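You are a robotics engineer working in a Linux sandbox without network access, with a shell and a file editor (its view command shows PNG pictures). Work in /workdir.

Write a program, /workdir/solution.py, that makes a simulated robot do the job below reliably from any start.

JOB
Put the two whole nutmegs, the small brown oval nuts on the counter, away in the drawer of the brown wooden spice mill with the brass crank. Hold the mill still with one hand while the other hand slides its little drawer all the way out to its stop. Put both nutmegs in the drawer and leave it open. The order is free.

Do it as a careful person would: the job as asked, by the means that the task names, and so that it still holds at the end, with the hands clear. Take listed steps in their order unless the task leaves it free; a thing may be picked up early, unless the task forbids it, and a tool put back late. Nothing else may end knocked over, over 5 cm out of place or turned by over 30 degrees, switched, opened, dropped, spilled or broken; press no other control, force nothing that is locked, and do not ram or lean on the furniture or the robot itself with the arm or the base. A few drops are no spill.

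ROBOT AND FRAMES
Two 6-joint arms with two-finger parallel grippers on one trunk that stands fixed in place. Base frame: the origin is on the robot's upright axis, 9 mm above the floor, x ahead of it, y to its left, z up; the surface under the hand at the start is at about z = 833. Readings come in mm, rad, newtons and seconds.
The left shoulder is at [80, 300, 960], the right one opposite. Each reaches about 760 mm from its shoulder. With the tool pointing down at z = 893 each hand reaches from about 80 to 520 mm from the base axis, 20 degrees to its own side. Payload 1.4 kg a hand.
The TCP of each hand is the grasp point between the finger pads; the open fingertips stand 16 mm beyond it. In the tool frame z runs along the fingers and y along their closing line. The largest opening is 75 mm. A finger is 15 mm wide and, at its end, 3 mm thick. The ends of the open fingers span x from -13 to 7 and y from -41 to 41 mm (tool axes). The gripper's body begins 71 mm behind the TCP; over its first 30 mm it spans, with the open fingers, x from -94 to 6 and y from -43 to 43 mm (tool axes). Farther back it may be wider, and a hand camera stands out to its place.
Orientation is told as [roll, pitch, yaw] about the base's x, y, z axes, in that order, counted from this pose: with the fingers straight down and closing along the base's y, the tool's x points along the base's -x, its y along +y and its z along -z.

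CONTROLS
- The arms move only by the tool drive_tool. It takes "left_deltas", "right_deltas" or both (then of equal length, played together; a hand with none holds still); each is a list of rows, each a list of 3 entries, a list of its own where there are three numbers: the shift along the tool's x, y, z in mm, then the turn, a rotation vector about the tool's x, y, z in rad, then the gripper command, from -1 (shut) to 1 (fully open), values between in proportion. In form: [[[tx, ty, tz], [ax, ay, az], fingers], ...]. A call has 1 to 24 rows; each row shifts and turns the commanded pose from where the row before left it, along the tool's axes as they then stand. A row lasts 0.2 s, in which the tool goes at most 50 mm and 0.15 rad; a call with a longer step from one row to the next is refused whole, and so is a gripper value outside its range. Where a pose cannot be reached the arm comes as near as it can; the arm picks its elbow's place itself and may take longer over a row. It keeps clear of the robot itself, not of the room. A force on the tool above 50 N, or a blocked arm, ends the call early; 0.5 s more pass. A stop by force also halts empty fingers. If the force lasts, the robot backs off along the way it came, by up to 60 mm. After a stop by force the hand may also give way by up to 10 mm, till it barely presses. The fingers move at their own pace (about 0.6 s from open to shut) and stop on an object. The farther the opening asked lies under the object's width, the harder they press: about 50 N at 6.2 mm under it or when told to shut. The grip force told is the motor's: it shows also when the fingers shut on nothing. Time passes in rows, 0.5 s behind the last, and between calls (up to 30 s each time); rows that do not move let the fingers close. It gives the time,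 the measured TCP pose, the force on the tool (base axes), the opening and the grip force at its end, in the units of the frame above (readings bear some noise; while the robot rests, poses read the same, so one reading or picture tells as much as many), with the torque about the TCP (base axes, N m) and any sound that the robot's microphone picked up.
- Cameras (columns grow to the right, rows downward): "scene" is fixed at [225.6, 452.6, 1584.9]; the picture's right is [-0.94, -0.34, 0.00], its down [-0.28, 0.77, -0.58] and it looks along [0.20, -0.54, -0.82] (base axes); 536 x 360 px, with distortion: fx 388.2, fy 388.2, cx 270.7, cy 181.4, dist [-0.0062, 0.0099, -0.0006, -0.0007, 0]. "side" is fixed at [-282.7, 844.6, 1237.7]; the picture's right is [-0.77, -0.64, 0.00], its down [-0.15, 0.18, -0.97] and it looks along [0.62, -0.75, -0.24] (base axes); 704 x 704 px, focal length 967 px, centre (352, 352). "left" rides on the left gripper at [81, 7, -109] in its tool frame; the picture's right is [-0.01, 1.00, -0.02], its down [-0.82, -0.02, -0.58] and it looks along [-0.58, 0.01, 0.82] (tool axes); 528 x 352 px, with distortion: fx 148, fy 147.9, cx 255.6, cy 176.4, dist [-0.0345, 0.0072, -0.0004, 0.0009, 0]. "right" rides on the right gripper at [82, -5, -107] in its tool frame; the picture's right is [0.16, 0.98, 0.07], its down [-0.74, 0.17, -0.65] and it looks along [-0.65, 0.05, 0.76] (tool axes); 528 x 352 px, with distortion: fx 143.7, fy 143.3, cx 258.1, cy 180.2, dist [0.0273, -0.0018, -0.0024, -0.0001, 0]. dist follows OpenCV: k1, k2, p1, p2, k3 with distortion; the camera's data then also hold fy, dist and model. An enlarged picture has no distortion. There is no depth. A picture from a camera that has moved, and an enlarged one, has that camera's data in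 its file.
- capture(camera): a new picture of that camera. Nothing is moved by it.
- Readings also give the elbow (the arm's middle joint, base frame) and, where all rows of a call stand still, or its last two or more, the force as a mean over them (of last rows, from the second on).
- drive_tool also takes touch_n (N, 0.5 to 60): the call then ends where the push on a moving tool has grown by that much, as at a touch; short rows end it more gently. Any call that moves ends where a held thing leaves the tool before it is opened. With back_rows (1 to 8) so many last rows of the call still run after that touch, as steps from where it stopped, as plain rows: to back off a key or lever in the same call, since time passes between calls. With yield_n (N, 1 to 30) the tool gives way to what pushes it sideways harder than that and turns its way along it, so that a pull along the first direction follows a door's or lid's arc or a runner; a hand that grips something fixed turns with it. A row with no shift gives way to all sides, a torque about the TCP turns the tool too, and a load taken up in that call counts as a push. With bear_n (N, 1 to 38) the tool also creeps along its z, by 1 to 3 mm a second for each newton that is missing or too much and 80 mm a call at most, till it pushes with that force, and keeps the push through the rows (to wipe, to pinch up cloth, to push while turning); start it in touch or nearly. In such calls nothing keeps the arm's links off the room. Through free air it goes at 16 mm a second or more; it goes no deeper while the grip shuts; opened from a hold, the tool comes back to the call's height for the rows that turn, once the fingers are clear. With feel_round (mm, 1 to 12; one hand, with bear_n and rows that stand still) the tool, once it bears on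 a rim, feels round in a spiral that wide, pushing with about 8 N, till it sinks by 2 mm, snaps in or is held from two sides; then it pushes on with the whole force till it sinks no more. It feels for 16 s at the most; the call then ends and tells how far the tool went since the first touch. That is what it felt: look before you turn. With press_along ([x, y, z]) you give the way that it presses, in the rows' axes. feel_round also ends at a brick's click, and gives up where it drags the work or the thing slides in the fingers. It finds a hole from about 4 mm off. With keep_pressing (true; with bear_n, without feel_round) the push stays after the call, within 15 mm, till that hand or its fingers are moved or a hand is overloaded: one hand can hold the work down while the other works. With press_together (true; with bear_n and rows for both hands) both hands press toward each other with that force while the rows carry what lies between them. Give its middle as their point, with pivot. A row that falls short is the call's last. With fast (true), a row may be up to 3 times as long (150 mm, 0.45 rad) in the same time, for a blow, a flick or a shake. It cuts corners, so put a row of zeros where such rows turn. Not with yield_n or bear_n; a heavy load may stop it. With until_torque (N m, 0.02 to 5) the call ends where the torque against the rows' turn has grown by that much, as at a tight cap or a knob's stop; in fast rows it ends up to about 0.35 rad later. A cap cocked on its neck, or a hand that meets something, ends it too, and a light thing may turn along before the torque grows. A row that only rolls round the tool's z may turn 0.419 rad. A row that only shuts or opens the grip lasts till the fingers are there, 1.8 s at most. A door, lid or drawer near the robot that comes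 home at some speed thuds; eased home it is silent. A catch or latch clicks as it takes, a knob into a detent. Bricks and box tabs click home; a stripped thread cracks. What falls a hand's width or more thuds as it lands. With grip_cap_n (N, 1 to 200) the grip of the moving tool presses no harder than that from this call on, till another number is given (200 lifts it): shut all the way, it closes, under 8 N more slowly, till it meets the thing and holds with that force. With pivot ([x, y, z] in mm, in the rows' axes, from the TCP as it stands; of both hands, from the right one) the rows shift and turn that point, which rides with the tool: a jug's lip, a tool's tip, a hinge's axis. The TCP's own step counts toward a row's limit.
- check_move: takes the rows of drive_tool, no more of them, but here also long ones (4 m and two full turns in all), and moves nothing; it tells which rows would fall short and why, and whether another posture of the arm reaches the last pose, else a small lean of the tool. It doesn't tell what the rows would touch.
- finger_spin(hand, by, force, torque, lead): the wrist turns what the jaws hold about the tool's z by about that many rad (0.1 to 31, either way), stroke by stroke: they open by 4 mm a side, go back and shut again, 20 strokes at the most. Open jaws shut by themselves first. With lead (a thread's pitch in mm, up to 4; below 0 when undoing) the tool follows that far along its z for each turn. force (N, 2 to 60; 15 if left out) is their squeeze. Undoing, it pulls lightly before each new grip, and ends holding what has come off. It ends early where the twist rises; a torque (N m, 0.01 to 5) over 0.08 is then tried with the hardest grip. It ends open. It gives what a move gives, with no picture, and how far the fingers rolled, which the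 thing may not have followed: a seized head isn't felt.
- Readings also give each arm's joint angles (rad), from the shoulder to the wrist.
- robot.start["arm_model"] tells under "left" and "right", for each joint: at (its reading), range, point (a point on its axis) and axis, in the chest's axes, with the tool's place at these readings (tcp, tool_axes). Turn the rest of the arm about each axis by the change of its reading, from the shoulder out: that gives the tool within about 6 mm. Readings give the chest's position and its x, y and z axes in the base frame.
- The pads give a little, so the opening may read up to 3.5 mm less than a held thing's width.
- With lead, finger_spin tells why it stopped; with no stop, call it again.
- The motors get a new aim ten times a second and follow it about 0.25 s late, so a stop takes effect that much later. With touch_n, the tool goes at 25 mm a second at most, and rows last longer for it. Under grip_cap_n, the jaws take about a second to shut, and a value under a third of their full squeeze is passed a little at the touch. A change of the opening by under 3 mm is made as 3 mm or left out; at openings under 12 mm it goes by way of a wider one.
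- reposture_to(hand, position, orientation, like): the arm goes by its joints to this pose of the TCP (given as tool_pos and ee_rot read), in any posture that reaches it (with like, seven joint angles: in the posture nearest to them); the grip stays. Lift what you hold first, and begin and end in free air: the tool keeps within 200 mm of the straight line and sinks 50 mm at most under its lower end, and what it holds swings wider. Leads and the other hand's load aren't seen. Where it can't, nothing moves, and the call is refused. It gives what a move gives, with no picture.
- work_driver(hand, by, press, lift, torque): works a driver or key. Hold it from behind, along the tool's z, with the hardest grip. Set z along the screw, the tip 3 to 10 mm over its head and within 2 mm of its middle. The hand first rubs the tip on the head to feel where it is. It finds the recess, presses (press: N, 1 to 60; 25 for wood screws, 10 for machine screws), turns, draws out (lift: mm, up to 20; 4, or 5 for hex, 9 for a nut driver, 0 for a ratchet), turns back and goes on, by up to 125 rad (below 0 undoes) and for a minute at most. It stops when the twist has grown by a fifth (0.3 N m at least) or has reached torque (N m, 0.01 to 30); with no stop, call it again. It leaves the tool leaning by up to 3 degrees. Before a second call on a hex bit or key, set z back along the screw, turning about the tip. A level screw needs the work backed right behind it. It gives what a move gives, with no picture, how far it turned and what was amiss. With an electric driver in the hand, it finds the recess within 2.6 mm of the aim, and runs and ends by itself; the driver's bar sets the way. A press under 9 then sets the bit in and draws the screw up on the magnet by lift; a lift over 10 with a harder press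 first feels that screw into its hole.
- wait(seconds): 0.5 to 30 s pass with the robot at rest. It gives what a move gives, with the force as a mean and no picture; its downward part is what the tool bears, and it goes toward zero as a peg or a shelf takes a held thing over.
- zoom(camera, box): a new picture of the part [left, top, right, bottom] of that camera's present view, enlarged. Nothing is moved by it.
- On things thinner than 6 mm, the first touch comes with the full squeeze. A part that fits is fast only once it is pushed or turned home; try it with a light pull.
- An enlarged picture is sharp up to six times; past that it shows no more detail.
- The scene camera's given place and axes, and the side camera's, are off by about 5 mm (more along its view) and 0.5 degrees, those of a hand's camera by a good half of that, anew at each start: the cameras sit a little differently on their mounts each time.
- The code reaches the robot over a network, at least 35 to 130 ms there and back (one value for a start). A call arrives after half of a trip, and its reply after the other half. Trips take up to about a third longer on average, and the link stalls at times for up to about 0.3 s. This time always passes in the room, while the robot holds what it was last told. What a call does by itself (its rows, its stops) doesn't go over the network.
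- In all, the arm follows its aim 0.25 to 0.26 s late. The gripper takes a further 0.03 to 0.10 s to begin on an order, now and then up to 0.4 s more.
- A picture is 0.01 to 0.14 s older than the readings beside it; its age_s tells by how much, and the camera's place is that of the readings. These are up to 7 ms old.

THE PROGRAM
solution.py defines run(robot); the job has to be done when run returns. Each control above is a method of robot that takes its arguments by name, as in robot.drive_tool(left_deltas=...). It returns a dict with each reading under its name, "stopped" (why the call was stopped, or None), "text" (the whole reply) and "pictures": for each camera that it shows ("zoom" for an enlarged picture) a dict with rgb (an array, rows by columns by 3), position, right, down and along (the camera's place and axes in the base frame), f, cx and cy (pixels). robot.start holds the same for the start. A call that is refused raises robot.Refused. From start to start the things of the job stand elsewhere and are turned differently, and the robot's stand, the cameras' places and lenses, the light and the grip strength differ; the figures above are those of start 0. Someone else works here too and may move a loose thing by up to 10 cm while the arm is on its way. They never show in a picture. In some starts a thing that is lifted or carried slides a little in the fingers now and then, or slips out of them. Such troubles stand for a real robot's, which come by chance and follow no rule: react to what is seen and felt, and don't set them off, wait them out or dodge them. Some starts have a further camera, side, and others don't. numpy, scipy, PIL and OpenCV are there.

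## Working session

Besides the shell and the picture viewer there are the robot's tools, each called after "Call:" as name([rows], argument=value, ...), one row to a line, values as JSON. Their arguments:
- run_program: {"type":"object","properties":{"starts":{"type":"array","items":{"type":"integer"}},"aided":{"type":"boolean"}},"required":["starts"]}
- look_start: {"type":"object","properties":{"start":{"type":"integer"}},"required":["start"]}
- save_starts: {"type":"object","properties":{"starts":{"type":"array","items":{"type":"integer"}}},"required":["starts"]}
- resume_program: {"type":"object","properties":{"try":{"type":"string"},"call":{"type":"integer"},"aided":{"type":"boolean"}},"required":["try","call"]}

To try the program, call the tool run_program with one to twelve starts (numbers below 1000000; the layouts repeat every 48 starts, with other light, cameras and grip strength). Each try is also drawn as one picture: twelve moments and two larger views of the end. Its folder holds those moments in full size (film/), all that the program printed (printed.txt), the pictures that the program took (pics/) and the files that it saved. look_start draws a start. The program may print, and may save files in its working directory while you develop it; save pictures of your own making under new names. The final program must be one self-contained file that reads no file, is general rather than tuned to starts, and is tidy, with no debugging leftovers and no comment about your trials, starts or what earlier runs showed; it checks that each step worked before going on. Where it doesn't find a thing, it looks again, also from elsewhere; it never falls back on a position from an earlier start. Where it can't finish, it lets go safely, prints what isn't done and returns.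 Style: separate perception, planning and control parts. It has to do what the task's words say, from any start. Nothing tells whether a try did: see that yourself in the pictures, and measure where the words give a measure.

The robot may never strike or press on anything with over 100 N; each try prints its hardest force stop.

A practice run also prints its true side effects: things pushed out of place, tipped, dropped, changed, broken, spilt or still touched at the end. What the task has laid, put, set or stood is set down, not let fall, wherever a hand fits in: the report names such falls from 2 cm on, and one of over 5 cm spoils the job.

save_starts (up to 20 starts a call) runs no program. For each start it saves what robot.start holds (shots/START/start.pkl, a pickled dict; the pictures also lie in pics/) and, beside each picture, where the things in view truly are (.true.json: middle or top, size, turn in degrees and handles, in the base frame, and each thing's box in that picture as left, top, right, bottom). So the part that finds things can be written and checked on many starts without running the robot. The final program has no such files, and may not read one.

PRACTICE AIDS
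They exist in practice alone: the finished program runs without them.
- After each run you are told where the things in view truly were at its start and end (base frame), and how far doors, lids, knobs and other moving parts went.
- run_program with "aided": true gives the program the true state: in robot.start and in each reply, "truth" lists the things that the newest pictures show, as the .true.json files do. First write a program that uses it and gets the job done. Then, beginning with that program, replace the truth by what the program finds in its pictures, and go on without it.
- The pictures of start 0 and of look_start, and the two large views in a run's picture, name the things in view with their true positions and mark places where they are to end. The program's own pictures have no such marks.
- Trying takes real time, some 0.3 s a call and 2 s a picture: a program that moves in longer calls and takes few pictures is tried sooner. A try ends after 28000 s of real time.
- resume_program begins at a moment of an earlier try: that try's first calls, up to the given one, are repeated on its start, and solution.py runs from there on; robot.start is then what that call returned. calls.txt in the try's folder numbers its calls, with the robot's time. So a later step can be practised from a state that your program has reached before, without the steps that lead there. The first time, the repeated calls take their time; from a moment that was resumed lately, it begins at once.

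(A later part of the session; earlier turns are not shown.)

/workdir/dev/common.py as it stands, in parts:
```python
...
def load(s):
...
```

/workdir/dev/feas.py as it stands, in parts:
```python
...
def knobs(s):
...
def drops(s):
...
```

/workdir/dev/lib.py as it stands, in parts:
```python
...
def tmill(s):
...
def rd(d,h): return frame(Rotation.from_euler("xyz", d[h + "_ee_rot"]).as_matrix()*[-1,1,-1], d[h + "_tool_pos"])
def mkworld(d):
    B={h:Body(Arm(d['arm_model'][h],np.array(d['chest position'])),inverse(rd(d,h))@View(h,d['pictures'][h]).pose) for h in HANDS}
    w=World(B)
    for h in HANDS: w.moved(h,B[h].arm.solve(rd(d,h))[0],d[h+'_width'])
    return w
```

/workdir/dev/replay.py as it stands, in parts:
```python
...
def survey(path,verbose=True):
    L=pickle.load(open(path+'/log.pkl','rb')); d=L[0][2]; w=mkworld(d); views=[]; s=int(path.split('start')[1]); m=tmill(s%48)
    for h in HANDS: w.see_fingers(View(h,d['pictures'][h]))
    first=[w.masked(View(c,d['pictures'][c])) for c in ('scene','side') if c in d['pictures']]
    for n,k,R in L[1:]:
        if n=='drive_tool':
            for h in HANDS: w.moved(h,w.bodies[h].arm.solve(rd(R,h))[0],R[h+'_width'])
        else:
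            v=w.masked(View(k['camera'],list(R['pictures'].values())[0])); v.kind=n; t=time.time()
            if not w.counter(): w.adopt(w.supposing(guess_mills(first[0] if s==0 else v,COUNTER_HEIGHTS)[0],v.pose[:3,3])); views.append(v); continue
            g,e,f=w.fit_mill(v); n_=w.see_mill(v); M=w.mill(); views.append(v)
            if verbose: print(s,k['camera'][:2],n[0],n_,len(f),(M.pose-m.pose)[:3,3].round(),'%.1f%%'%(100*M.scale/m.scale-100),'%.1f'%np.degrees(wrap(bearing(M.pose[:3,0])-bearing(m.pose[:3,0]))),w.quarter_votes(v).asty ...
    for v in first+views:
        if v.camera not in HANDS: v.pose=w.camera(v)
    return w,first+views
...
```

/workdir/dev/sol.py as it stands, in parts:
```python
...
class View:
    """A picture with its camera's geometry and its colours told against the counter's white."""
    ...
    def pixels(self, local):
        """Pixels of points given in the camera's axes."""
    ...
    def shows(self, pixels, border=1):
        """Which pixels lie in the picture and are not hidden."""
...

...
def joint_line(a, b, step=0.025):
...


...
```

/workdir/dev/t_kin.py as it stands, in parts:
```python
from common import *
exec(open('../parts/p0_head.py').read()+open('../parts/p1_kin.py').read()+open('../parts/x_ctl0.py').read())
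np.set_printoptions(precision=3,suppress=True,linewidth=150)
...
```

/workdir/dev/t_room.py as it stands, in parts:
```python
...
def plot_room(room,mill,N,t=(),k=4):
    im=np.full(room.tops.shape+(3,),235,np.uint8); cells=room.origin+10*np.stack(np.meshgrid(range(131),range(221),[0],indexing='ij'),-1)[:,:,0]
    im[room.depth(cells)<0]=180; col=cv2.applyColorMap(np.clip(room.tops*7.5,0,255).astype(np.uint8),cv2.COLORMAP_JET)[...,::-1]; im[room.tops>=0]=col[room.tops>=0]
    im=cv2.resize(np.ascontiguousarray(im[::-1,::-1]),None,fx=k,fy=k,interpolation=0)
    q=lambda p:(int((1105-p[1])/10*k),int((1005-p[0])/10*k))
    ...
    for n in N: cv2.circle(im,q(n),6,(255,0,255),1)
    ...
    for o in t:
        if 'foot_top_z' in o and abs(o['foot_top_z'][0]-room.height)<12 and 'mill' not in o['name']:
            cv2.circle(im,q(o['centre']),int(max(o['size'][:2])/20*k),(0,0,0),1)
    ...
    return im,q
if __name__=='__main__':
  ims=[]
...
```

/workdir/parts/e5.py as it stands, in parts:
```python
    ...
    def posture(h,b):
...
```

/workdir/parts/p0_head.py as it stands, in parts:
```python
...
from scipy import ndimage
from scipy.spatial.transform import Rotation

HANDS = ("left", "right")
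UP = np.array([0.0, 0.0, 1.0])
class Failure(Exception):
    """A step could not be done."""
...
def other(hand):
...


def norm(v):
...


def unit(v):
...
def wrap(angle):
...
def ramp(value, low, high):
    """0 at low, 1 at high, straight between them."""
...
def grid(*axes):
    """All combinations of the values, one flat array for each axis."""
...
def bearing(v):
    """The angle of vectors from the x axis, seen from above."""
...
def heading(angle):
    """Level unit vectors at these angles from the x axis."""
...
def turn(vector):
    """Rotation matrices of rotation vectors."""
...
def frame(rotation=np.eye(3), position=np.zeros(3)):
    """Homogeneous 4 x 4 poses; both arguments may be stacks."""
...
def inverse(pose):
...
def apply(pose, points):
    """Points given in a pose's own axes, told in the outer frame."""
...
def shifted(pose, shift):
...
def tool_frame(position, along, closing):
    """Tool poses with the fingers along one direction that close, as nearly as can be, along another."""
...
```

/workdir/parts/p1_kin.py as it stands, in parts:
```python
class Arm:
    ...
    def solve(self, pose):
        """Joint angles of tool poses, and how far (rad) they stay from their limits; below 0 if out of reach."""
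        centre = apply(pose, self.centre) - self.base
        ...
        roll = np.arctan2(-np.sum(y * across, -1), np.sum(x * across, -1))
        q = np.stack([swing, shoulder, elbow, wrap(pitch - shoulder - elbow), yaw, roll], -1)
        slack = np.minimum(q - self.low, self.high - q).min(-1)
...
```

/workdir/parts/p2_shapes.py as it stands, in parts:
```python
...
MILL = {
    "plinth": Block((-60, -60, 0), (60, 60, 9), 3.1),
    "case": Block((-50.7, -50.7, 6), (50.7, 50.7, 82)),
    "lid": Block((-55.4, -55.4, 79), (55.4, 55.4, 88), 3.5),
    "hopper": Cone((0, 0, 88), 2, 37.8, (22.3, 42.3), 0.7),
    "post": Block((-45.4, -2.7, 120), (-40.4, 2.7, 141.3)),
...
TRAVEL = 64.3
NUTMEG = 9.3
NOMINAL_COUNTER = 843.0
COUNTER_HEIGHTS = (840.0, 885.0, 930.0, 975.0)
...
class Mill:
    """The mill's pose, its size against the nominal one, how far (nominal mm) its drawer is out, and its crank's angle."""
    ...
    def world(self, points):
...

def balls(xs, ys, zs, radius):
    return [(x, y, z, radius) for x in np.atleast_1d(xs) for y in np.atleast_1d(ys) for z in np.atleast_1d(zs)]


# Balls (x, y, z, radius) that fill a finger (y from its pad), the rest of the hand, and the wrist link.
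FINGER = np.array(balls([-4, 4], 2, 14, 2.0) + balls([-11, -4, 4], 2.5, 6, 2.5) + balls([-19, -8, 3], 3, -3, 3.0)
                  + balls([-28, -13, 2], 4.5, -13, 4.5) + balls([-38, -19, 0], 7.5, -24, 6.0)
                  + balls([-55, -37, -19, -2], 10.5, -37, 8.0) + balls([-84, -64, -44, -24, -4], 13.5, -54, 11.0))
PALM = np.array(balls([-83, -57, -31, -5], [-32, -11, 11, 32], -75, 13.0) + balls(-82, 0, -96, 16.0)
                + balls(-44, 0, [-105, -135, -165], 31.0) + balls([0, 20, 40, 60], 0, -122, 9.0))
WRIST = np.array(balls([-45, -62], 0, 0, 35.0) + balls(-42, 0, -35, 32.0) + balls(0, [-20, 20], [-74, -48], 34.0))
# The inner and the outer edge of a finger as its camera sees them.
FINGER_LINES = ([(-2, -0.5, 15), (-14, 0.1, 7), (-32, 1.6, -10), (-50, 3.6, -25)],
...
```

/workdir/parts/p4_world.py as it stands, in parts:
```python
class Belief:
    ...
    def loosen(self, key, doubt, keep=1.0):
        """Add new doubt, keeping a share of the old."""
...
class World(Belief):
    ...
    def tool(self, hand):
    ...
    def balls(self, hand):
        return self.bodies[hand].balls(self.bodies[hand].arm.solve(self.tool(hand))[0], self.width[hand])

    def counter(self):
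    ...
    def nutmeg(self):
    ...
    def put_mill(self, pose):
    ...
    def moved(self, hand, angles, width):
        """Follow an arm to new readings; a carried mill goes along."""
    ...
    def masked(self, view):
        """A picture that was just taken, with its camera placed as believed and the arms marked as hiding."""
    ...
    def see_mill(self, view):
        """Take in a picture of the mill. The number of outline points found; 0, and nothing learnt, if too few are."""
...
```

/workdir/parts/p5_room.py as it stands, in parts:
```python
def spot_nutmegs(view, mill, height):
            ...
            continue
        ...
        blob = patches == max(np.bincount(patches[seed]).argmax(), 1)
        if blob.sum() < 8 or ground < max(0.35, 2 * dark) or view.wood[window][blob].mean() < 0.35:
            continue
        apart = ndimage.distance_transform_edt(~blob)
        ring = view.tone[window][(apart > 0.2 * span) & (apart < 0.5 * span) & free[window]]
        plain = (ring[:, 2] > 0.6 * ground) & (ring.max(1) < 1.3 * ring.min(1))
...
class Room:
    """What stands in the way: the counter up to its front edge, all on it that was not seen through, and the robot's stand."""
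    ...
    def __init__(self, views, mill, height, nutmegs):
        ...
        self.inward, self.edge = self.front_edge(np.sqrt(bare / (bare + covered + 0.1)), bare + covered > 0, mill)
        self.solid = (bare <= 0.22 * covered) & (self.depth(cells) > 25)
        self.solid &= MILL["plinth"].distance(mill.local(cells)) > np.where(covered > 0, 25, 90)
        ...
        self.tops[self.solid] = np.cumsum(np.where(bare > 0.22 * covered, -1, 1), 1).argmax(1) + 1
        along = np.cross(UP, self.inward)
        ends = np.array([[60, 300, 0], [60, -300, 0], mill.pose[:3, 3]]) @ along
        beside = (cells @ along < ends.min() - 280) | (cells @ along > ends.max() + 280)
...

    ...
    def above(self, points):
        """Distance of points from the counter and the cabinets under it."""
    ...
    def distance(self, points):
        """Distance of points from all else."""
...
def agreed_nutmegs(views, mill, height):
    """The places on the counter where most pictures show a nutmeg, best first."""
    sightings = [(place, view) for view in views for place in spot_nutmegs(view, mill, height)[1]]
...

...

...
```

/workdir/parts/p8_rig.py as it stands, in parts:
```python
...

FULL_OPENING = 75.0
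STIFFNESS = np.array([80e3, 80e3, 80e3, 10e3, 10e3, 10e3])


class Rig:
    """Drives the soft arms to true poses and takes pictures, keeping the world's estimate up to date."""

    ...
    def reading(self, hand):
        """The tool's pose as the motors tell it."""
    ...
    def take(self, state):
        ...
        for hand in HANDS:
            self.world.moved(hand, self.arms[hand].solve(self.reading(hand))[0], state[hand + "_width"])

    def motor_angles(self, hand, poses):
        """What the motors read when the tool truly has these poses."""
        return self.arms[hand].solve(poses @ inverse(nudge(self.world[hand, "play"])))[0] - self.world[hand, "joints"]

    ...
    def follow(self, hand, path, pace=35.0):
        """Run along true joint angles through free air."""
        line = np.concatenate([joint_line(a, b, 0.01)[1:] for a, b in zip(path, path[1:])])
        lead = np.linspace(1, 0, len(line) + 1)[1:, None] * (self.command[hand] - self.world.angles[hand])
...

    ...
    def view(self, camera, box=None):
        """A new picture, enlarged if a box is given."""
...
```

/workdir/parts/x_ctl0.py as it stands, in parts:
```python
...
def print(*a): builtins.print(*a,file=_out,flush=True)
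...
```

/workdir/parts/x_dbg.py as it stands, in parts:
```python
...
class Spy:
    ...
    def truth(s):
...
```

View /workdir/pics/a.png

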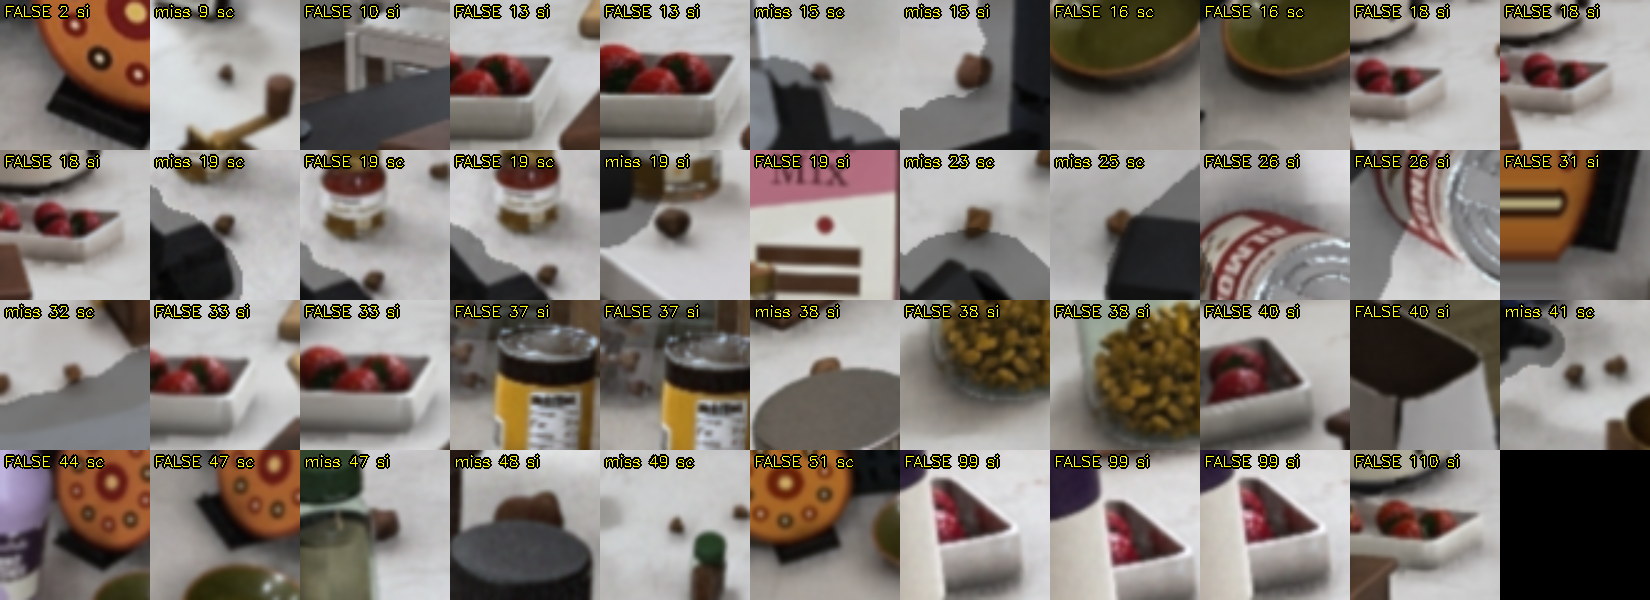

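View /workdir/pics/b.png

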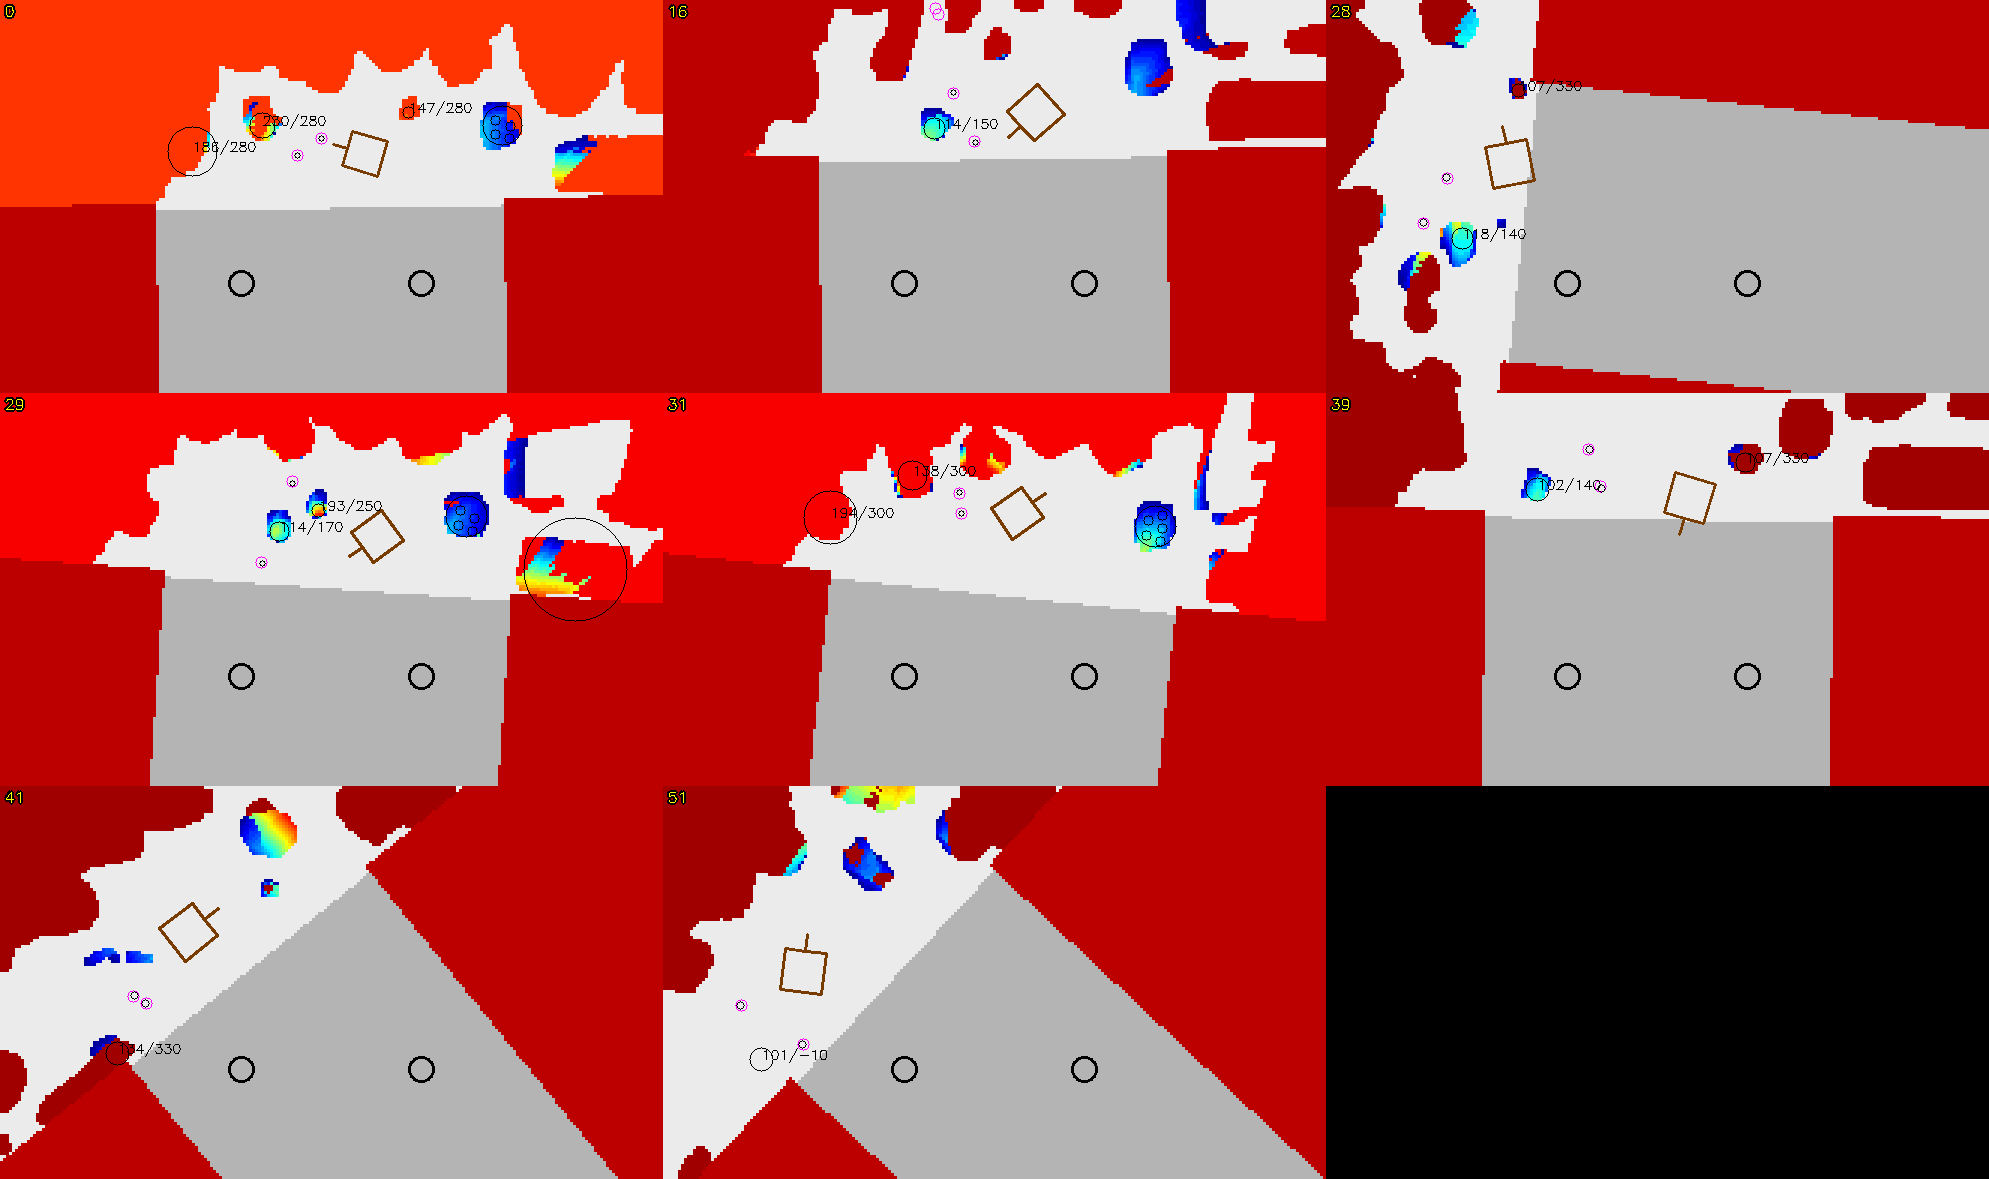

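```bash
cd /workdir && python3 - <<'E'
p=open('parts/p5_room.py').read()
p=p.replace('''        if blob.sum() < 8 or ground < max(0.35, 2 * dark) or view.wood[window][blob].mean() < 0.35:
            continue
''','''        if blob.sum() < 8 or blob.sum() > blob[1:-1, 1:-1].sum() or ground < max(0.35, 2 * dark):
            continue
        red, green, _ = view.tone[window][blob].mean(0)
        if red > 2.05 * green or view.brown[window][blob].mean() < 0.35:
            continue
''').replace("(apart > 0.2 * span) & (apart < 0.5 * span)","(apart > 0.15 * span) & (apart < 0.4 * span)")
p=p.replace('''        along = np.cross(UP, self.inward)
''','''        real = (self.tops > 7) | ndimage.binary_erosion(self.solid, np.ones((5, 5)))
        self.tops[~ndimage.binary_propagation(real, mask=self.solid)] = -1
        along = np.cross(UP, self.inward)
''').replace("self.solid","solid")
open('parts/p5_room.py','w').write(p)

p=open('parts/p1_kin.py').read()
a=p.index('        q = np.stack([swing, shoulder')
p=p[:a]+'''        return np.stack([swing, shoulder, elbow, wrap(pitch - shoulder - elbow), yaw, roll], -1)

    def slack(self, q):
        """How far (rad) joint angles stay from their limits and from a stretched elbow."""
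        return np.minimum(np.minimum(q - self.low, self.high - q).min(-1), 0.4 * (q[..., 2] - 0.25))
'''
p=p.replace('"""Joint angles of tool poses, and how far (rad) they stay from their limits; below 0 if out of reach."""','"""Joint angles of tool poses; the elbow is stretched for those out of reach."""')
open('parts/p1_kin.py','w').write(p)
import re
for f in ('parts/p4_world.py','parts/p8_rig.py','dev/lib.py','dev/replay.py'):
    p=open(f).read()
    p=p.replace('solve(self.tool(hand))[0]','solve(self.tool(hand))').replace('solve(self.reading(hand))[0]','solve(self.reading(hand))').replace('"play"])))[0]','"play"])))').replace('solve(rd(d,h))[0]','solve(rd(d,h))').replace('solve(rd(R,h))[0]','solve(rd(R,h))')
    open(f,'w').write(p)
p=open('parts/p2_shapes.py').read()
p=p.replace('''

def balls(xs, ys, zs, radius):
    return [(x, y, z, radius) for x in np.atleast_1d(xs) for y in np.atleast_1d(ys) for z in np.atleast_1d(zs)]
''','''
    def bulk(self):
        """Centres, in the axes of its pose, and radii of balls that stand for the mill."""
        spheres = self.scale * np.array(balls([-42, 0, 42], [-42, 0, 42], [18, 66], 24.0) + balls(0, 0, 118, 46.0)
                                        + balls(0, 65, 172, 20.0) + balls(40 + self.slide, [-24, 24], 30, 22.0)
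                                        + balls(68 + self.slide, 0, 30, 12.0))
        return spheres[:, :3], spheres[:, 3]


def balls(xs, ys, zs, radius):
    return [(x, y, z, radius) for x in np.atleast_1d(xs) for y in np.atleast_1d(ys) for z in np.atleast_1d(zs)]
''')
open('parts/p2_shapes.py','w').write(p)
E
cat > parts/p6_path.py <<'E'


# ----------------------------------------------------------------------------------------------
# Planning
# ----------------------------------------------------------------------------------------------

JOINT_LEVERS = np.array([500.0, 500.0, 400.0, 250.0, 200.0, 125.0])
PLACE_LEVERS = np.array([1.0, 1.0, 150.0])


def fill_in(path, levers, step):
    """Points along a path's legs, at most a step (mm, at the levers) apart."""
    legs = [np.linspace(a, b, int(norm((b - a) * levers) / step) + 2)[1:] for a, b in zip(path, path[1:])]
    return np.concatenate([[path[0]]] + legs)


def find_path(start, goal, levers, clearance, margin, rounds):
    """Waypoints from start to goal that keep a margin, less near the ends if these are tight; None if none are found."""
    at_start, at_goal = clearance(np.array([start, goal])) - 2.0
    random = np.random.default_rng(0)

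    def free(line):
        from_start, to_goal = norm((line - start) * levers), norm((line - goal) * levers)
        return clearance(line) >= np.minimum(np.minimum(at_start + 0.07 * from_start, at_goal + 0.07 * to_goal), margin)

    def grow(tree, target):
        branch = min(tree, key=lambda nodes: norm((nodes[-1] - target) * levers))
        line = fill_in([branch[-1], target], levers, 12.0)
        count = np.cumprod(free(line)).sum()
        if count == len(line) or count > 3:
            tree.append(branch + [line[count - 1 if count == len(line) else count - 2]])
        return count == len(line)

    trees = [[start]], [[goal]]
    for attempt in range(rounds):
        near, far = trees[attempt % 2], trees[1 - attempt % 2]
        if grow(far, near[-1][-1]):
            break
        spread = min(50 + 4 * attempt, 220) / levers
        grow(far, start + random.random() * (goal - start) + spread * random.normal(size=len(start)))
    else:
        return None
    path = trees[0][-1] + trees[1][-1][-2::-1]
    for _ in range(30 if len(path) > 2 else 0):
        i, j = np.sort(random.choice(len(path) - 1, 2, replace=False))
        a, b = (path[k] + random.random() * (path[k + 1] - path[k]) for k in (i, j))
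        if free(fill_in([a, b], levers, 12.0)).all():
            path = path[:i + 1] + [a, b] + path[j + 1:]
    return path


@dataclass
class Grasps:
    """Tool poses in the axes of a thing, the ways back to where their approaches begin, their merits, and the opening."""
    poses: np.ndarray
    backs: np.ndarray
    merit: np.ndarray
    width: float

    def __getitem__(self, which):
        return Grasps(self.poses[which], self.backs[which], self.merit[which], self.width)

    def __len__(self):
        return len(self.merit)

    def before(self, share=1.0):
        return shifted(self.poses, share * self.backs)

    def rated(self, gain, usable):
        """The usable ones with their merit raised, best first."""
        better = replace(self, merit=self.merit + gain)[usable]
        return better[np.argsort(-better.merit)]

    def spread(self, count, apart):
        """So many of the best, leaving out those that are turned nearly as a better one."""
        left, chosen = np.argsort(-self.merit), []
        while len(left) and len(chosen) < count:
            chosen.append(left[0])
            left = left[np.sum(self.poses[left, :3, :3] * self.poses[left[0], :3, :3], (1, 2)) < 1 + 2 * np.cos(apart)]
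        return self[np.array(chosen, int)]

    def clear_of(self, mill, body, touching=()):
        """Those whose approach keeps the hand off the mill; the fingers may come close to the parts named."""
        centres, radii = body.hand(self.width)
        fingers = np.arange(len(radii)) < 2 * len(FINGER)
        radii = radii + np.where(fingers, 1.5 + 0.05 * np.maximum(-centres[:, 2], 0), 5.0)
        left, room = self, np.full(len(self), np.inf)
        for share in (0.0, 0.3, 0.65, 1.0):
            points = apply(left.before(share), centres)
            spare = np.concatenate([mill.distance(points[:, fingers], touching), mill.distance(points[:, ~fingers])], 1)
            room = np.minimum(room, (spare - radii).min(1))
            left, room = left[room > 0], room[room > 0]
        return left.rated(ramp(room, 0, 6) - 1, room > 0)


def slanted(slopes, bearings, rolls):
    """Tool poses at the origin that point down by these angles (degrees), along these bearings, with these rolls."""
    slope, toward, roll = np.radians(grid(slopes, bearings, rolls))
    along = np.cos(slope)[:, None] * heading(toward) - np.sin(slope)[:, None] * UP
    return tool_frame(np.zeros(3), along, heading(toward + np.pi / 2)) @ frame(turn(roll[:, None] * UP))


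def rim_grasps(scale, body):
    """Pinching the hopper's wall, one finger inside."""
    around, lean, side = grid(np.radians(np.arange(0, 360, 6.0)), np.radians(np.arange(-60, 61, 10.0)), [1, -1])
    outward = heading(around)
    down = -np.cos(HOPPER_SLOPE) * UP - np.sin(HOPPER_SLOPE) * outward
    normal = np.cos(HOPPER_SLOPE) * outward - np.sin(HOPPER_SLOPE) * UP
    tangent = np.cross(UP, outward)
    poses = tool_frame(np.zeros(3), np.cos(lean)[:, None] * down + np.sin(lean)[:, None] * tangent, side[:, None] * normal)
    pad = apply(poses, fill_in(np.array(PAD), 1.0, 2.0))
    depth, aside = np.sum(pad * down[:, None], -1), np.sum(pad * tangent[:, None], -1)
    sink = 21.0 * scale - depth.max(1)
    aside[depth + sink[:, None] < 0] = np.nan
    low, high = np.nanmin(aside, 1), np.nanmax(aside, 1)
    hopper = MILL["hopper"]
    rim = scale * (hopper.radii[1] * outward + (hopper.foot[2] + hopper.length) * UP)
    poses = shifted(poses, rim - 3.0 * normal + sink[:, None] * down - (low + high)[:, None] / 2 * tangent)
    grasps = Grasps(poses, -55.0 * down, -0.4 * lean ** 2, 26.0)[high - low < 46 * scale]
    return grasps.clear_of(Mill(frame(), scale), body, ("hopper",))


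def knob_grasps(scale, body):
    """Pinching the drawer's knob across its rim."""
    poses = slanted(np.arange(15, 91, 6.0), np.arange(60, 301, 8.0), np.arange(0, 360, 6.0))
    poses = poses[np.abs(poses[:, 0, 1]) < 0.12]
    poses = shifted(poses @ frame(position=[2, 0, -6]), scale * KNOB)
    closing = poses[:, :3, 1]
    backs = [0.5, 0, 0.6] - 0.5 * poses[:, :3, 2]
    backs = 45 * unit(backs - closing * np.sum(backs * closing, -1, keepdims=True))
    grasps = Grasps(poses, backs, -2 * np.abs(closing[:, 0]) - 0.4 * closing[:, 2] ** 2, 20 * scale + 16)
    centres, radii = body.hand(grasps.width)
    grasps = grasps[(apply(poses, centres)[..., 2] - radii).min(1) > 5]
    return grasps.clear_of(Mill(frame(), scale), body, ("knob",))


def pick_grasps(scale, body):
    """Pinching a nutmeg whose middle is at the origin, with the fingertips just off the counter."""
    poses = slanted(np.arange(20, 91, 5.0), np.arange(0, 360, 10.0), np.arange(0, 360, 10.0)) @ frame(position=-IN_HAND)
    tips = [(x, y, 16) for x in (-6, 6) for y in (-14, 14)]
    lowest = apply(poses, tips)[..., 2].min(1) + NUTMEG * scale
    poses = shifted(poses, np.maximum(-lowest, 0)[:, None] * UP)
    held = inverse(poses)[:, :3, 3]
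    inside = np.minimum(6 - np.abs(held[:, 0]), 15 - held[:, 2])
    centres, radii = body.hand(22)
    spare = (apply(poses, centres)[..., 2] + NUTMEG * scale - radii)[:, radii > 3].min(1)
    merit = ramp(inside, 1.5, 6) + 0.5 * ramp(spare, 2, 12) - 1.5 - 1.5 * np.abs(poses[:, 2, 1]) - 0.4 * (1 + poses[:, 2, 2])
    return Grasps(poses, 60 * unit(UP - 0.5 * poses[:, :3, 2]), merit, 20 * scale + 22)[(inside > 1.5) & (spare > 3)]


def drop_grasps(scale, body):
    """Holding a nutmeg low in the open drawer, on either side of its middle."""
    poses = slanted(np.arange(24, 91, 8.0), np.arange(60, 301, 12.0), np.arange(0, 360, 20.0)) @ frame(position=-IN_HAND)
    out, aside, fall = grid([78.0, 90.0], [-12.0, 0.0, 12.0], [6.0, 15.0, 32.0])
    spots = scale * np.stack([out, aside, np.full_like(out, DRAWER_FLOOR + NUTMEG)], -1) + fall[:, None] * UP
    merit = np.repeat(-0.15 * (fall > 10) - 1.5 * (fall > 20) - 0.2 * (aside == 0), len(poses))
    poses = shifted(poses, spots[:, None]).reshape(-1, 4, 4)
    grasps = Grasps(poses, 58 * scale * unit(UP - 0.3 * poses[:, :3, 2]), merit, 20 * scale + 9)
    return grasps.clear_of(Mill(frame(), scale, TRAVEL), body)
E
cat > parts/p7_plan.py <<'E'


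LIFT = 25.0
HIGH_LIFT = 45.0


@dataclass
class Haul:
    """A hand's grip on the mill and the places (x, y, turn) to carry it through; a single one if it stays."""
    hand: str
    grip: Grasps
    places: list


class Planner:
    """Chooses grasps, places for the mill and collision-free ways from what is known of the scene."""

    def __init__(self, world):
        self.world = world
        self.room = None
        self.nutmegs = []
        self.random = np.random.default_rng(1)
        self.rims, self.knobs, self.picks, self.drops = (
            make(world.mill().scale, world.bodies["left"]) for make in (rim_grasps, knob_grasps, pick_grasps, drop_grasps))

    def solve(self, hand, poses):
        return self.world.bodies[hand].arm.solve(poses)

    def slack(self, hand, joints):
        return self.world.bodies[hand].arm.slack(joints - self.world[hand, "joints"])

    def nutmeg_distance(self, points, but=None):
        others = [nutmeg for nutmeg in self.nutmegs if but is None or norm(nutmeg - but) > 15]
        return np.min([norm(points - nutmeg) - 13 for nutmeg in others] + [np.full(points.shape[:-1], 999.0)], 0)

    def arm_clearance(self, hand, joints, width, mill, second):
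        """Room (mm) that an arm has from the clutter and the second arm, and, but for its hand, from counter and mill."""
        centres, radii = self.world.bodies[hand].balls(joints, width)
        large = np.flatnonzero((radii > 10.5) | (radii < 2.2))
        arm = 2 * len(FINGER) + len(PALM)
        nearest = [self.room.distance(centres) - radii - 8, mill.distance(centres[..., arm:, :]) - radii[arm:] - 4,
                   2 * (self.room.above(centres[..., arm:, :]) - radii[arm:] - 2)]
        if second is not None:
            kept = (second[1] > 10.5) | (second[1] < 2.2)
            apart = cdist(centres[..., large, :].reshape(-1, 3), second[0][kept]) - second[1][kept]
            nearest.append(apart.min(1).reshape(centres.shape[:-2] + large.shape) - radii[large] - 20)
        return np.concatenate(nearest, -1).min(-1)

    def way_to(self, hand, goal, width):
        """Joint waypoints through free air to a posture."""
        mill, second = self.world.mill(), self.world.balls(other(hand))
        centres, radii = self.world.bodies[hand].hand(width)

        def clearance(joints):
            points = apply(self.world.bodies[hand].arm.pose(joints), centres)
            near = np.min([mill.distance(points), self.room.above(points), self.nutmeg_distance(points) + 8], 0)
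            return np.min([self.arm_clearance(hand, joints, width, mill, second), (near - radii).min(-1) - 4,
                           500 * self.slack(hand, joints)], 0)

        for margin in (24.0, 10.0):
            path = find_path(self.world.joints(hand), goal, JOINT_LEVERS, clearance, margin, 200)
            if path is not None:
                return path
        raise Failure(f"the {hand} arm finds no free way")

    def reach(self, hand, grasps, *poses):
        """The least slack of the joints at each grasp and before it, with the thing at these poses or stacks of poses."""
        return np.min([self.slack(hand, self.solve(hand, pose[..., None, :, :] @ grasps.before(share)))
                       for pose in poses for share in (0, 1)], 0)

    def usable(self, hand, grasps, poses, mill, second=None, count=150):
        """The grasps that a hand can take, unhindered, on a thing at each of these poses; best first."""
        slack = self.reach(hand, grasps, *poses)
        grasps = grasps.rated(ease(slack), slack > 0.02)
        if len(grasps) > count:
            grasps = grasps[np.unique((np.linspace(0, 1, count) ** 2 * (len(grasps) - count)).astype(int) + np.arange(count))]
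        if not len(grasps):
            return grasps
        tools = np.array([pose @ grasps.before(share) for pose in poses for share in (0, 1)])
        room = self.arm_clearance(hand, self.solve(hand, tools), grasps.width, mill, second).min(0)
        centres, radii = self.world.bodies[hand].hand(grasps.width)
        nutmegs = (self.nutmeg_distance(apply(tools, centres), poses[0][:3, 3]) - radii).min((0, 2))
        return grasps.rated(0.8 * ramp(room, 0, 25) + 0.7 * ramp(nutmegs, -4, 5) - 1.5, room > 0)

    def pick(self, hand, nutmeg, second=None):
        """The ways to pick up a nutmeg."""
        mill, place = self.world.mill(), frame(position=nutmeg)
        grasps = self.usable(hand, self.picks, [place], mill, second, 400)
        centres, radii = self.world.bodies[hand].hand(grasps.width)
        room = np.min([(mill.distance(apply(place @ grasps.before(share), centres)) - radii).min(-1) for share in (0, 1)], 0)
        return grasps.rated(0.5 * ramp(room, 5, 20) - 0.5, room > 5)

    def drop(self, hand, mill, second=None, taken=()):
        """The ways to set a nutmeg into the open drawer, preferably away from the spots taken."""
        spots = apply(self.drops.poses, IN_HAND)
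        crowded = sum(0.6 * ramp(norm((spots - spot)[:, :2]), 24, 10) for spot in taken)
        return self.usable(hand, replace(self.drops, merit=self.drops.merit - crowded), [mill.pose], mill, second)

    def pull(self, hand, mill, second=None):
        """The ways to take the knob and pull it beyond the drawer's stop."""
        poses = [mill.pose @ frame(position=[out * mill.scale, 0, 0]) for out in (mill.slide, TRAVEL + 8)]
        return self.usable(hand, self.knobs, poses, mill, second, 60)

    def grips(self, hand):
        """The ways to take the mill where it stands."""
        mill = self.world.mill()
        return self.usable(hand, self.rims, [mill.pose], mill, count=400)

    def pose_at(self, places, lift=0.0):
        """The mill's poses at places (x, y, turn)."""
        places = np.asarray(places)
        return frame(turn(places[..., 2:] * UP), places * [1, 1, 0] + (self.world.counter() + np.asarray(lift))[..., None] * UP)

    def borne(self, places):
        """Whether the counter bears the mill at these places."""
        return self.room.depth(np.asarray(places) * [1, 1, 0]) > 72 * self.world.mill().scale

    def mill_clearance(self, poses, mill):
        """Room (mm) that the mill has, at these poses, from clutter, nutmegs and the arms' bases."""
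        centres, radii = mill.bulk()
        points = apply(poses, centres)
        bases = [norm((points - body.arm.base)[..., :2]) - 110 for body in self.world.bodies.values()]
        return (np.min([self.room.distance(points) - 5, self.nutmeg_distance(points), *bases], 0) - radii).min(-1)

    def carry_way(self, hand, grip, goal):
        """Places through which a hand can carry the mill to a goal; None if there are none."""
        mill, second = self.world.mill(), self.world.balls(other(hand))
        start = place_of(mill.pose)

        def clearance(places):
            poses = self.pose_at(places, np.where(self.borne(places), LIFT, HIGH_LIFT))
            joints = self.solve(hand, poses @ grip.poses)
            arm = self.arm_clearance(hand, joints, 6.0, replace(mill, pose=frame()), second)
            return np.min([arm, self.mill_clearance(self.pose_at(places, 10.0), mill), 300 * self.slack(hand, joints)], 0)

        short = wrap(goal[2] - start[2])
        for change in (short, short - 2 * np.pi * np.sign(short))[:1 + (abs(short) > 2)]:
            path = find_path(start, np.array([*goal[:2], start[2] + change]), PLACE_LEVERS, clearance, 15.0, 24)
            if path is not None:
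                return path
        return None

    def places_for(self, hand, slide):
        """Free places that a hand might bring the mill to, and what the trip to each costs."""
        mill = replace(self.world.mill(), slide=slide)
        steps = np.concatenate([np.arange(-850.0, -60, 45), np.arange(-60, 61, 30), np.arange(85, 851, 45)])
        change = np.stack(grid(steps, steps, np.radians(np.arange(-180, 180, 15))), -1)
        places = place_of(mill.pose) + change
        away = norm(places[:, :2] - self.world.bodies[hand].arm.base[:2])
        near = (away > 270) & (away < 680) & (places[:, 0] > 100)
        places, change = places[near], change[near]
        room = self.mill_clearance(self.pose_at(places), mill)
        cost = (1.0 + norm(change[:, :2]) / 300 + np.abs(change[:, 2]) / 2.5 + 2.5 * ~self.borne(places)
                + 0.5 * ramp(room, 40, 15))
        return places[room > 15], cost[room > 15]

    def promise(self, hand, grasps, *poses):
        """For stacks of a thing's poses, the merit of the best of these grasps that is within reach."""
        best = np.full(len(poses[0]), -np.inf)
        near = np.flatnonzero(norm(poses[0][:, :2, 3] - self.world.bodies[hand].arm.base[:2]) < 800)
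        for part in np.array_split(near, len(near) // 1000 + 1):
            slack = self.reach(hand, grasps, *(pose[part] for pose in poses))
            best[part] = np.where(slack > 0.05, grasps.merit + ease(slack), -np.inf).max(1, initial=-np.inf)
        return best

    def hauls(self, hand, grips, places, gain, count=10):
        """Some promising trips to places of a given gain, each with the grips that last through it."""
        lifts = np.where(self.borne(places), LIFT, HIGH_LIFT)
        some = np.argsort(-gain)[:min(3000, np.isfinite(gain).sum())]
        score = gain[some] + self.promise(hand, grips.spread(50, 0.2), self.pose_at(places[some], lifts[some] - 45))
        for _ in range(count):
            if not np.isfinite(score.max(initial=-np.inf)):
                return
            k = some[score.argmax()]
            score[norm(offset(places[some], places[k]) * PLACE_LEVERS) < 60] = -np.inf
            mill = replace(self.world.mill(), pose=self.pose_at(places[k], 0 if lifts[k] == LIFT else HIGH_LIFT))
            lasting = grips if lifts[k] == LIFT else replace(grips, backs=grips.backs * 0.01)
            lasting = self.usable(hand, lasting, [mill.pose], mill)
            yield k, mill, replace(lasting, backs=55 * unit(lasting.backs)).spread(4, 0.35)

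    def first_possible(self, plans, wanted):
        """The best of some plans (score, hand, grip, place or None) for which there is a way."""
        for _, hand, grip, place in sorted(plans, key=lambda plan: -plan[0])[:25]:
            way = [place_of(self.world.mill().pose)] if place is None else self.carry_way(hand, grip, place)
            if way is not None:
                return Haul(hand, grip, way)
        raise Failure(f"no way was found to {wanted}")

    def opening(self):
        """Which hand is to hold the mill, how and where, so that the other one can pull the drawer."""
        now, plans = self.world.mill(), []

        def consider(hand, grips, mill, place, cost):
            for k in range(len(grips)):
                holder = self.world.bodies[hand].balls(self.solve(hand, mill.pose @ grips.poses[k]), 6.0)
                pulls = self.pull(other(hand), mill, holder)
                if len(pulls):
                    plans.append((grips.merit[k] + pulls.merit[0] - cost, hand, grips[k], place))

        grips = {hand: self.grips(hand) for hand in HANDS}
        for hand in HANDS:
            consider(hand, grips[hand].spread(10, 0.3), now, None, 0.0)
        for hand in HANDS:
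            if len(grips[hand]) and all(plan[0] < -1.4 for plan in plans):
                places, cost = self.places_for(hand, TRAVEL)
                poses = self.pose_at(places, np.where(self.borne(places), 0, HIGH_LIFT))
                gain = self.promise(other(hand), self.knobs.spread(40, 0.3), poses) - cost
                for k, mill, lasting in self.hauls(hand, grips[hand], places, gain):
                    consider(hand, lasting, mill, places[k], cost[k])
        return self.first_possible(plans, "hold the mill with one hand and pull its drawer with the other")

    def parking(self, grips, home, nutmegs):
        """A trip, with one of these grips of each hand, to where these nutmegs can be put in, or home if there are none."""
        picks = [{hand: self.pick(hand, nutmeg).merit.max(initial=-np.inf) for hand in HANDS} for nutmeg in nutmegs]
        picks = [pick for pick in picks if np.isfinite(max(pick.values()))]

        def stowing(drop):
            return sum(np.max([pick[hand] + drop[hand] for hand in HANDS], 0).clip(-12) for pick in picks)

        plans = []
        for hand in grips:
            change = np.stack(grid(np.arange(-24.0, 25, 12), np.arange(-24.0, 25, 12), np.radians([-12, -6, 0, 6, 12])), -1)
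            change = change[norm(change[:, :2]) < 28]
            places = home + change
            room = self.mill_clearance(self.pose_at(places), self.world.mill())
            edge = self.room.depth(places * [1, 1, 0]) - 60 * self.world.mill().scale
            cost = norm(change * PLACE_LEVERS) / 80 + 0.06 * np.maximum(15 - room, 0) + 0.03 * np.maximum(25 - edge, 0)
            if picks:
                more, trip = self.places_for(hand, TRAVEL)
                places, cost = np.vstack([places, more[self.borne(more)]]), np.append(cost, trip[self.borne(more)])
            poses = self.pose_at(places)
            gain = stowing({name: self.promise(name, self.drops.spread(40, 0.3), poses) for name in HANDS}) - cost
            for k, mill, lasting in self.hauls(hand, grips[hand], places, gain):
                mill = replace(mill, pose=poses[k])
                worth = stowing({name: self.drop(name, mill).merit.max(initial=-np.inf) for name in HANDS}) - cost[k]
                plans += [(lasting.merit[n] + worth, hand, lasting[n], places[k]) for n in range(len(lasting))]
        return self.first_possible(plans, "set the mill down where it is wanted")

    def rest(self, hand, eye):
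        """A drawn-in posture that leaves the mill in sight from a place."""
        mill = self.world.mill()
        joints = np.tile(DRAWN_IN, (9, 1))
        joints[:, 0] = np.linspace(-0.8, 0.8, 9)
        centres, radii = self.world.bodies[hand].balls(joints, FULL_OPENING)
        room = (np.minimum(self.room.distance(centres), mill.distance(centres)) - radii).min(1)
        room = np.minimum(room, (cdist(centres.reshape(-1, 3), self.world.balls(other(hand))[0]).reshape(9, -1)).min(1) - 80)
        sight = (norm(np.cross(centres - eye, unit(mill.world([0, 0, 70]) - eye))) - radii) / norm(centres - eye)
        outward = joints[:, 0] * np.sign(self.world.bodies[hand].arm.base[1])
        return joints[np.argmax(3 * ramp(room, 0, 90) + ramp(sight.min(1), 0, 0.2) - 0.5 * np.abs(outward - 0.2))]

    def viewpoint(self, hand, lens, target, used):
        """A posture whose camera looks steeply down on a target and its surroundings, from none of the places used."""
        body, mill = self.world.bodies[hand], self.world.mill()
        joints = self.random.uniform([-1.6, -0.6, 0.45, 0.6, -1.2, -1.85], [1.6, 0.6, 1.5, 1.65, 1.2, 1.85], (12000, 6))
        cameras = body.arm.pose(joints) @ body.camera
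        ring = heading(np.arange(8) * np.pi / 4)
        points = target + np.vstack([ring[::2] * 80, [190 * UP], ring * 170, ring * 300])
        shown = lens.shows(lens.pixels(apply(inverse(cameras), points)), 12)
        sight = cameras[:, :3, 3] - target
        score = (2 * shown[:, :5].mean(1) + shown[:, 5:].mean(1) + 1.5 * unit(sight)[:, 2] - ramp(norm(sight), 330, 200)
                 - norm((joints - self.world.joints(hand)) * JOINT_LEVERS) / 2500
                 - sum(0.6 * ramp(norm(cameras[:, :3, 3] - eye), 250, 0) for eye in used))
        joints = joints[np.argsort(-score)[:600]]
        centres, radii = body.balls(joints, FULL_OPENING)
        room = np.minimum(self.arm_clearance(hand, joints, FULL_OPENING, mill, self.world.balls(other(hand))),
                          (np.minimum(mill.distance(centres), self.room.above(centres) + 30) - radii).min(1))
        return joints[np.argmax(np.minimum(room, 55))]


def ease(slack):
    """What a posture loses in merit for being near the joints' limits."""
    return 1.2 * np.sqrt(ramp(slack, 0.02, 0.25)) - 1.2


def place_of(pose):
    return np.array([*pose[:2, 3], bearing(pose[:3, 0])])


def offset(places, origin):
    """The shift and the shorter turn from one place to others."""
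    change = places - origin
    change[..., 2] = wrap(change[..., 2])
    return change
E
python3 - <<'E'
p=open('/workdir/parts/p2_shapes.py').read()
p=p.replace("NUTMEG = 9.3\n","HOPPER_SLOPE = np.radians(28)\nKNOB = np.array([73.0, 0.0, 30.3])\nDRAWER_FLOOR = 16.0\nNUTMEG = 9.3\n")
p=p.replace("# The inner and the outer edge","""FULL_OPENING = 75.0
DRAWN_IN = np.array([0.0, -0.45, 1.72, 1.62, 0.0, 0.0])
# The outline of a finger's pad, and where a nutmeg sits between the pads.
PAD = [(-94.0, 0, -60), (-20, 0, 0), (-6, 0, 16), (6, 0, 16), (6, 0, -60)]
IN_HAND = np.array([-1.0, 0.0, 7.5])
# The inner and the outer edge""")
open('/workdir/parts/p2_shapes.py','w').write(p)
p=open('/workdir/parts/p0_head.py').read()
p=p.replace("from scipy.spatial.transform","from scipy.spatial.distance import cdist\nfrom scipy.spatial.transform")
open('/workdir/parts/p0_head.py','w').write(p)
p=open('/workdir/parts/p8_rig.py').read()
p=p.replace("FULL_OPENING = 75.0\n","").replace("np.concatenate([joint_line(a, b, 0.01)[1:] for a, b in zip(path, path[1:])])","fill_in(path, JOINT_LEVERS, 5.0)[1:]")
open('/workdir/parts/p8_rig.py','w').write(p)
E
cd dev && cat > t_plan.py <<'E'
import os; os.environ['OPENBLAS_NUM_THREADS']='1'
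from lib import *
from t_room import plot_room
def setup(s):
    d,t=load(s); w=mkworld(d); m=tmill(s); N=truth(t)['nuts']
    w['size']=[m.pose[2,3],m.scale*843/m.pose[2,3]]; w.put_mill(m.pose); w.loosen('size',[0,0],0.)
    V=[w.masked(View(c,d['pictures'][c])) for c in d['pictures'] if c not in HANDS]
    for v in V: w.see_mill(v)
    room=Room(V,m,w.counter(),N)
    cells=room.origin+10*np.stack(np.meshgrid(range(131),range(221),[0],indexing='ij'),-1)[:,:,0]
    dep=room.depth(cells); room.tops[(dep>25)&(dep<330*m.scale)&(norm(cells-m.pose[:3,3])<800)]=-1
    for o in t:
        if 'foot_top_z' in o and abs(o['foot_top_z'][0]-room.height)<12 and 'mill' not in o['name'] and o['name']!='nutmeg':
            room.tops[norm((cells-o['centre'])[...,:2])<np.mean(o['size'][:2])/2+10]=o['size'][2]/10+4
    room.field=(ndimage.distance_transform_edt(np.arange(64)>room.tops[...,None])-.3).astype(np.float32)*10
    for h in HANDS: w.moved(h,DRAWN_IN,75)
    t0=time.time(); P=Planner(w); P.room=room; P.nutmegs=N; P.t=time.time()-t0
    return w,P,m,N
if __name__=='__main__':
  for s in map(int,sys.argv[1:]):
    w,P,m,N=setup(s); home=place_of(m.pose); t0=time.time(); line='%2d'%s
    if s==0: print([len(g) for g in (P.rims,P.knobs,P.picks,P.drops)],P.t)
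    def tell(H):
        o=offset(H.places[-1],home); return ' %s m%.1f n%d d%d t%d%s'%(H.hand[0],H.grip.merit,len(H.places),norm(o[:2]),np.degrees(o[2]),'' if P.borne(H.places[-1]) else ' AIR')
    try:
        line+=' picks '+' '.join('/'.join('%.1f'%P.pick(h,n).merit.max(initial=-9) for h in HANDS) for n in N)
        H=P.opening(); line+=' | open'+tell(H)+' %.0fs'%(time.time()-t0)
        w.put_mill(P.pose_at(H.places[-1])); w['works']=[TRAVEL,0]
        if len(H.places)>1:
            H=P.parking({H.hand:replace(H.grip,merit=np.zeros(()))[None]},home,N); line+=' | park'+tell(H); w.put_mill(P.pose_at(H.places[-1]))
        line+=' | drop '+'/'.join('%.1f'%P.drop(h,w.mill()).merit.max(initial=-9) for h in HANDS)
    except Failure as e: line+=' FAIL '+str(e)[:40]
    print(line.replace('-9.0','x'),'%.0fs'%(time.time()-t0),flush=True)
E
python3 t_plan.py 0 3 4
```

```text
[446, 391, 14436, 6656] 12.387861490249634
 0 picks -0.1/-0.1 -0.1/-0.1 | open r m-0.7 n1 d0 t0 2s | drop -1.0/-2.0 2s
 3 picks -0.8/x -0.2/x | open l m-0.3 n2 d278 t-75 1s | park l m-0.1 n2 d278 t-75 | drop -1.1/x 1s
 4 picks -0.7/-2.7 -0.1/-0.1 | open l m-0.4 n1 d0 t0 2s | drop x/-1.8 2s
```

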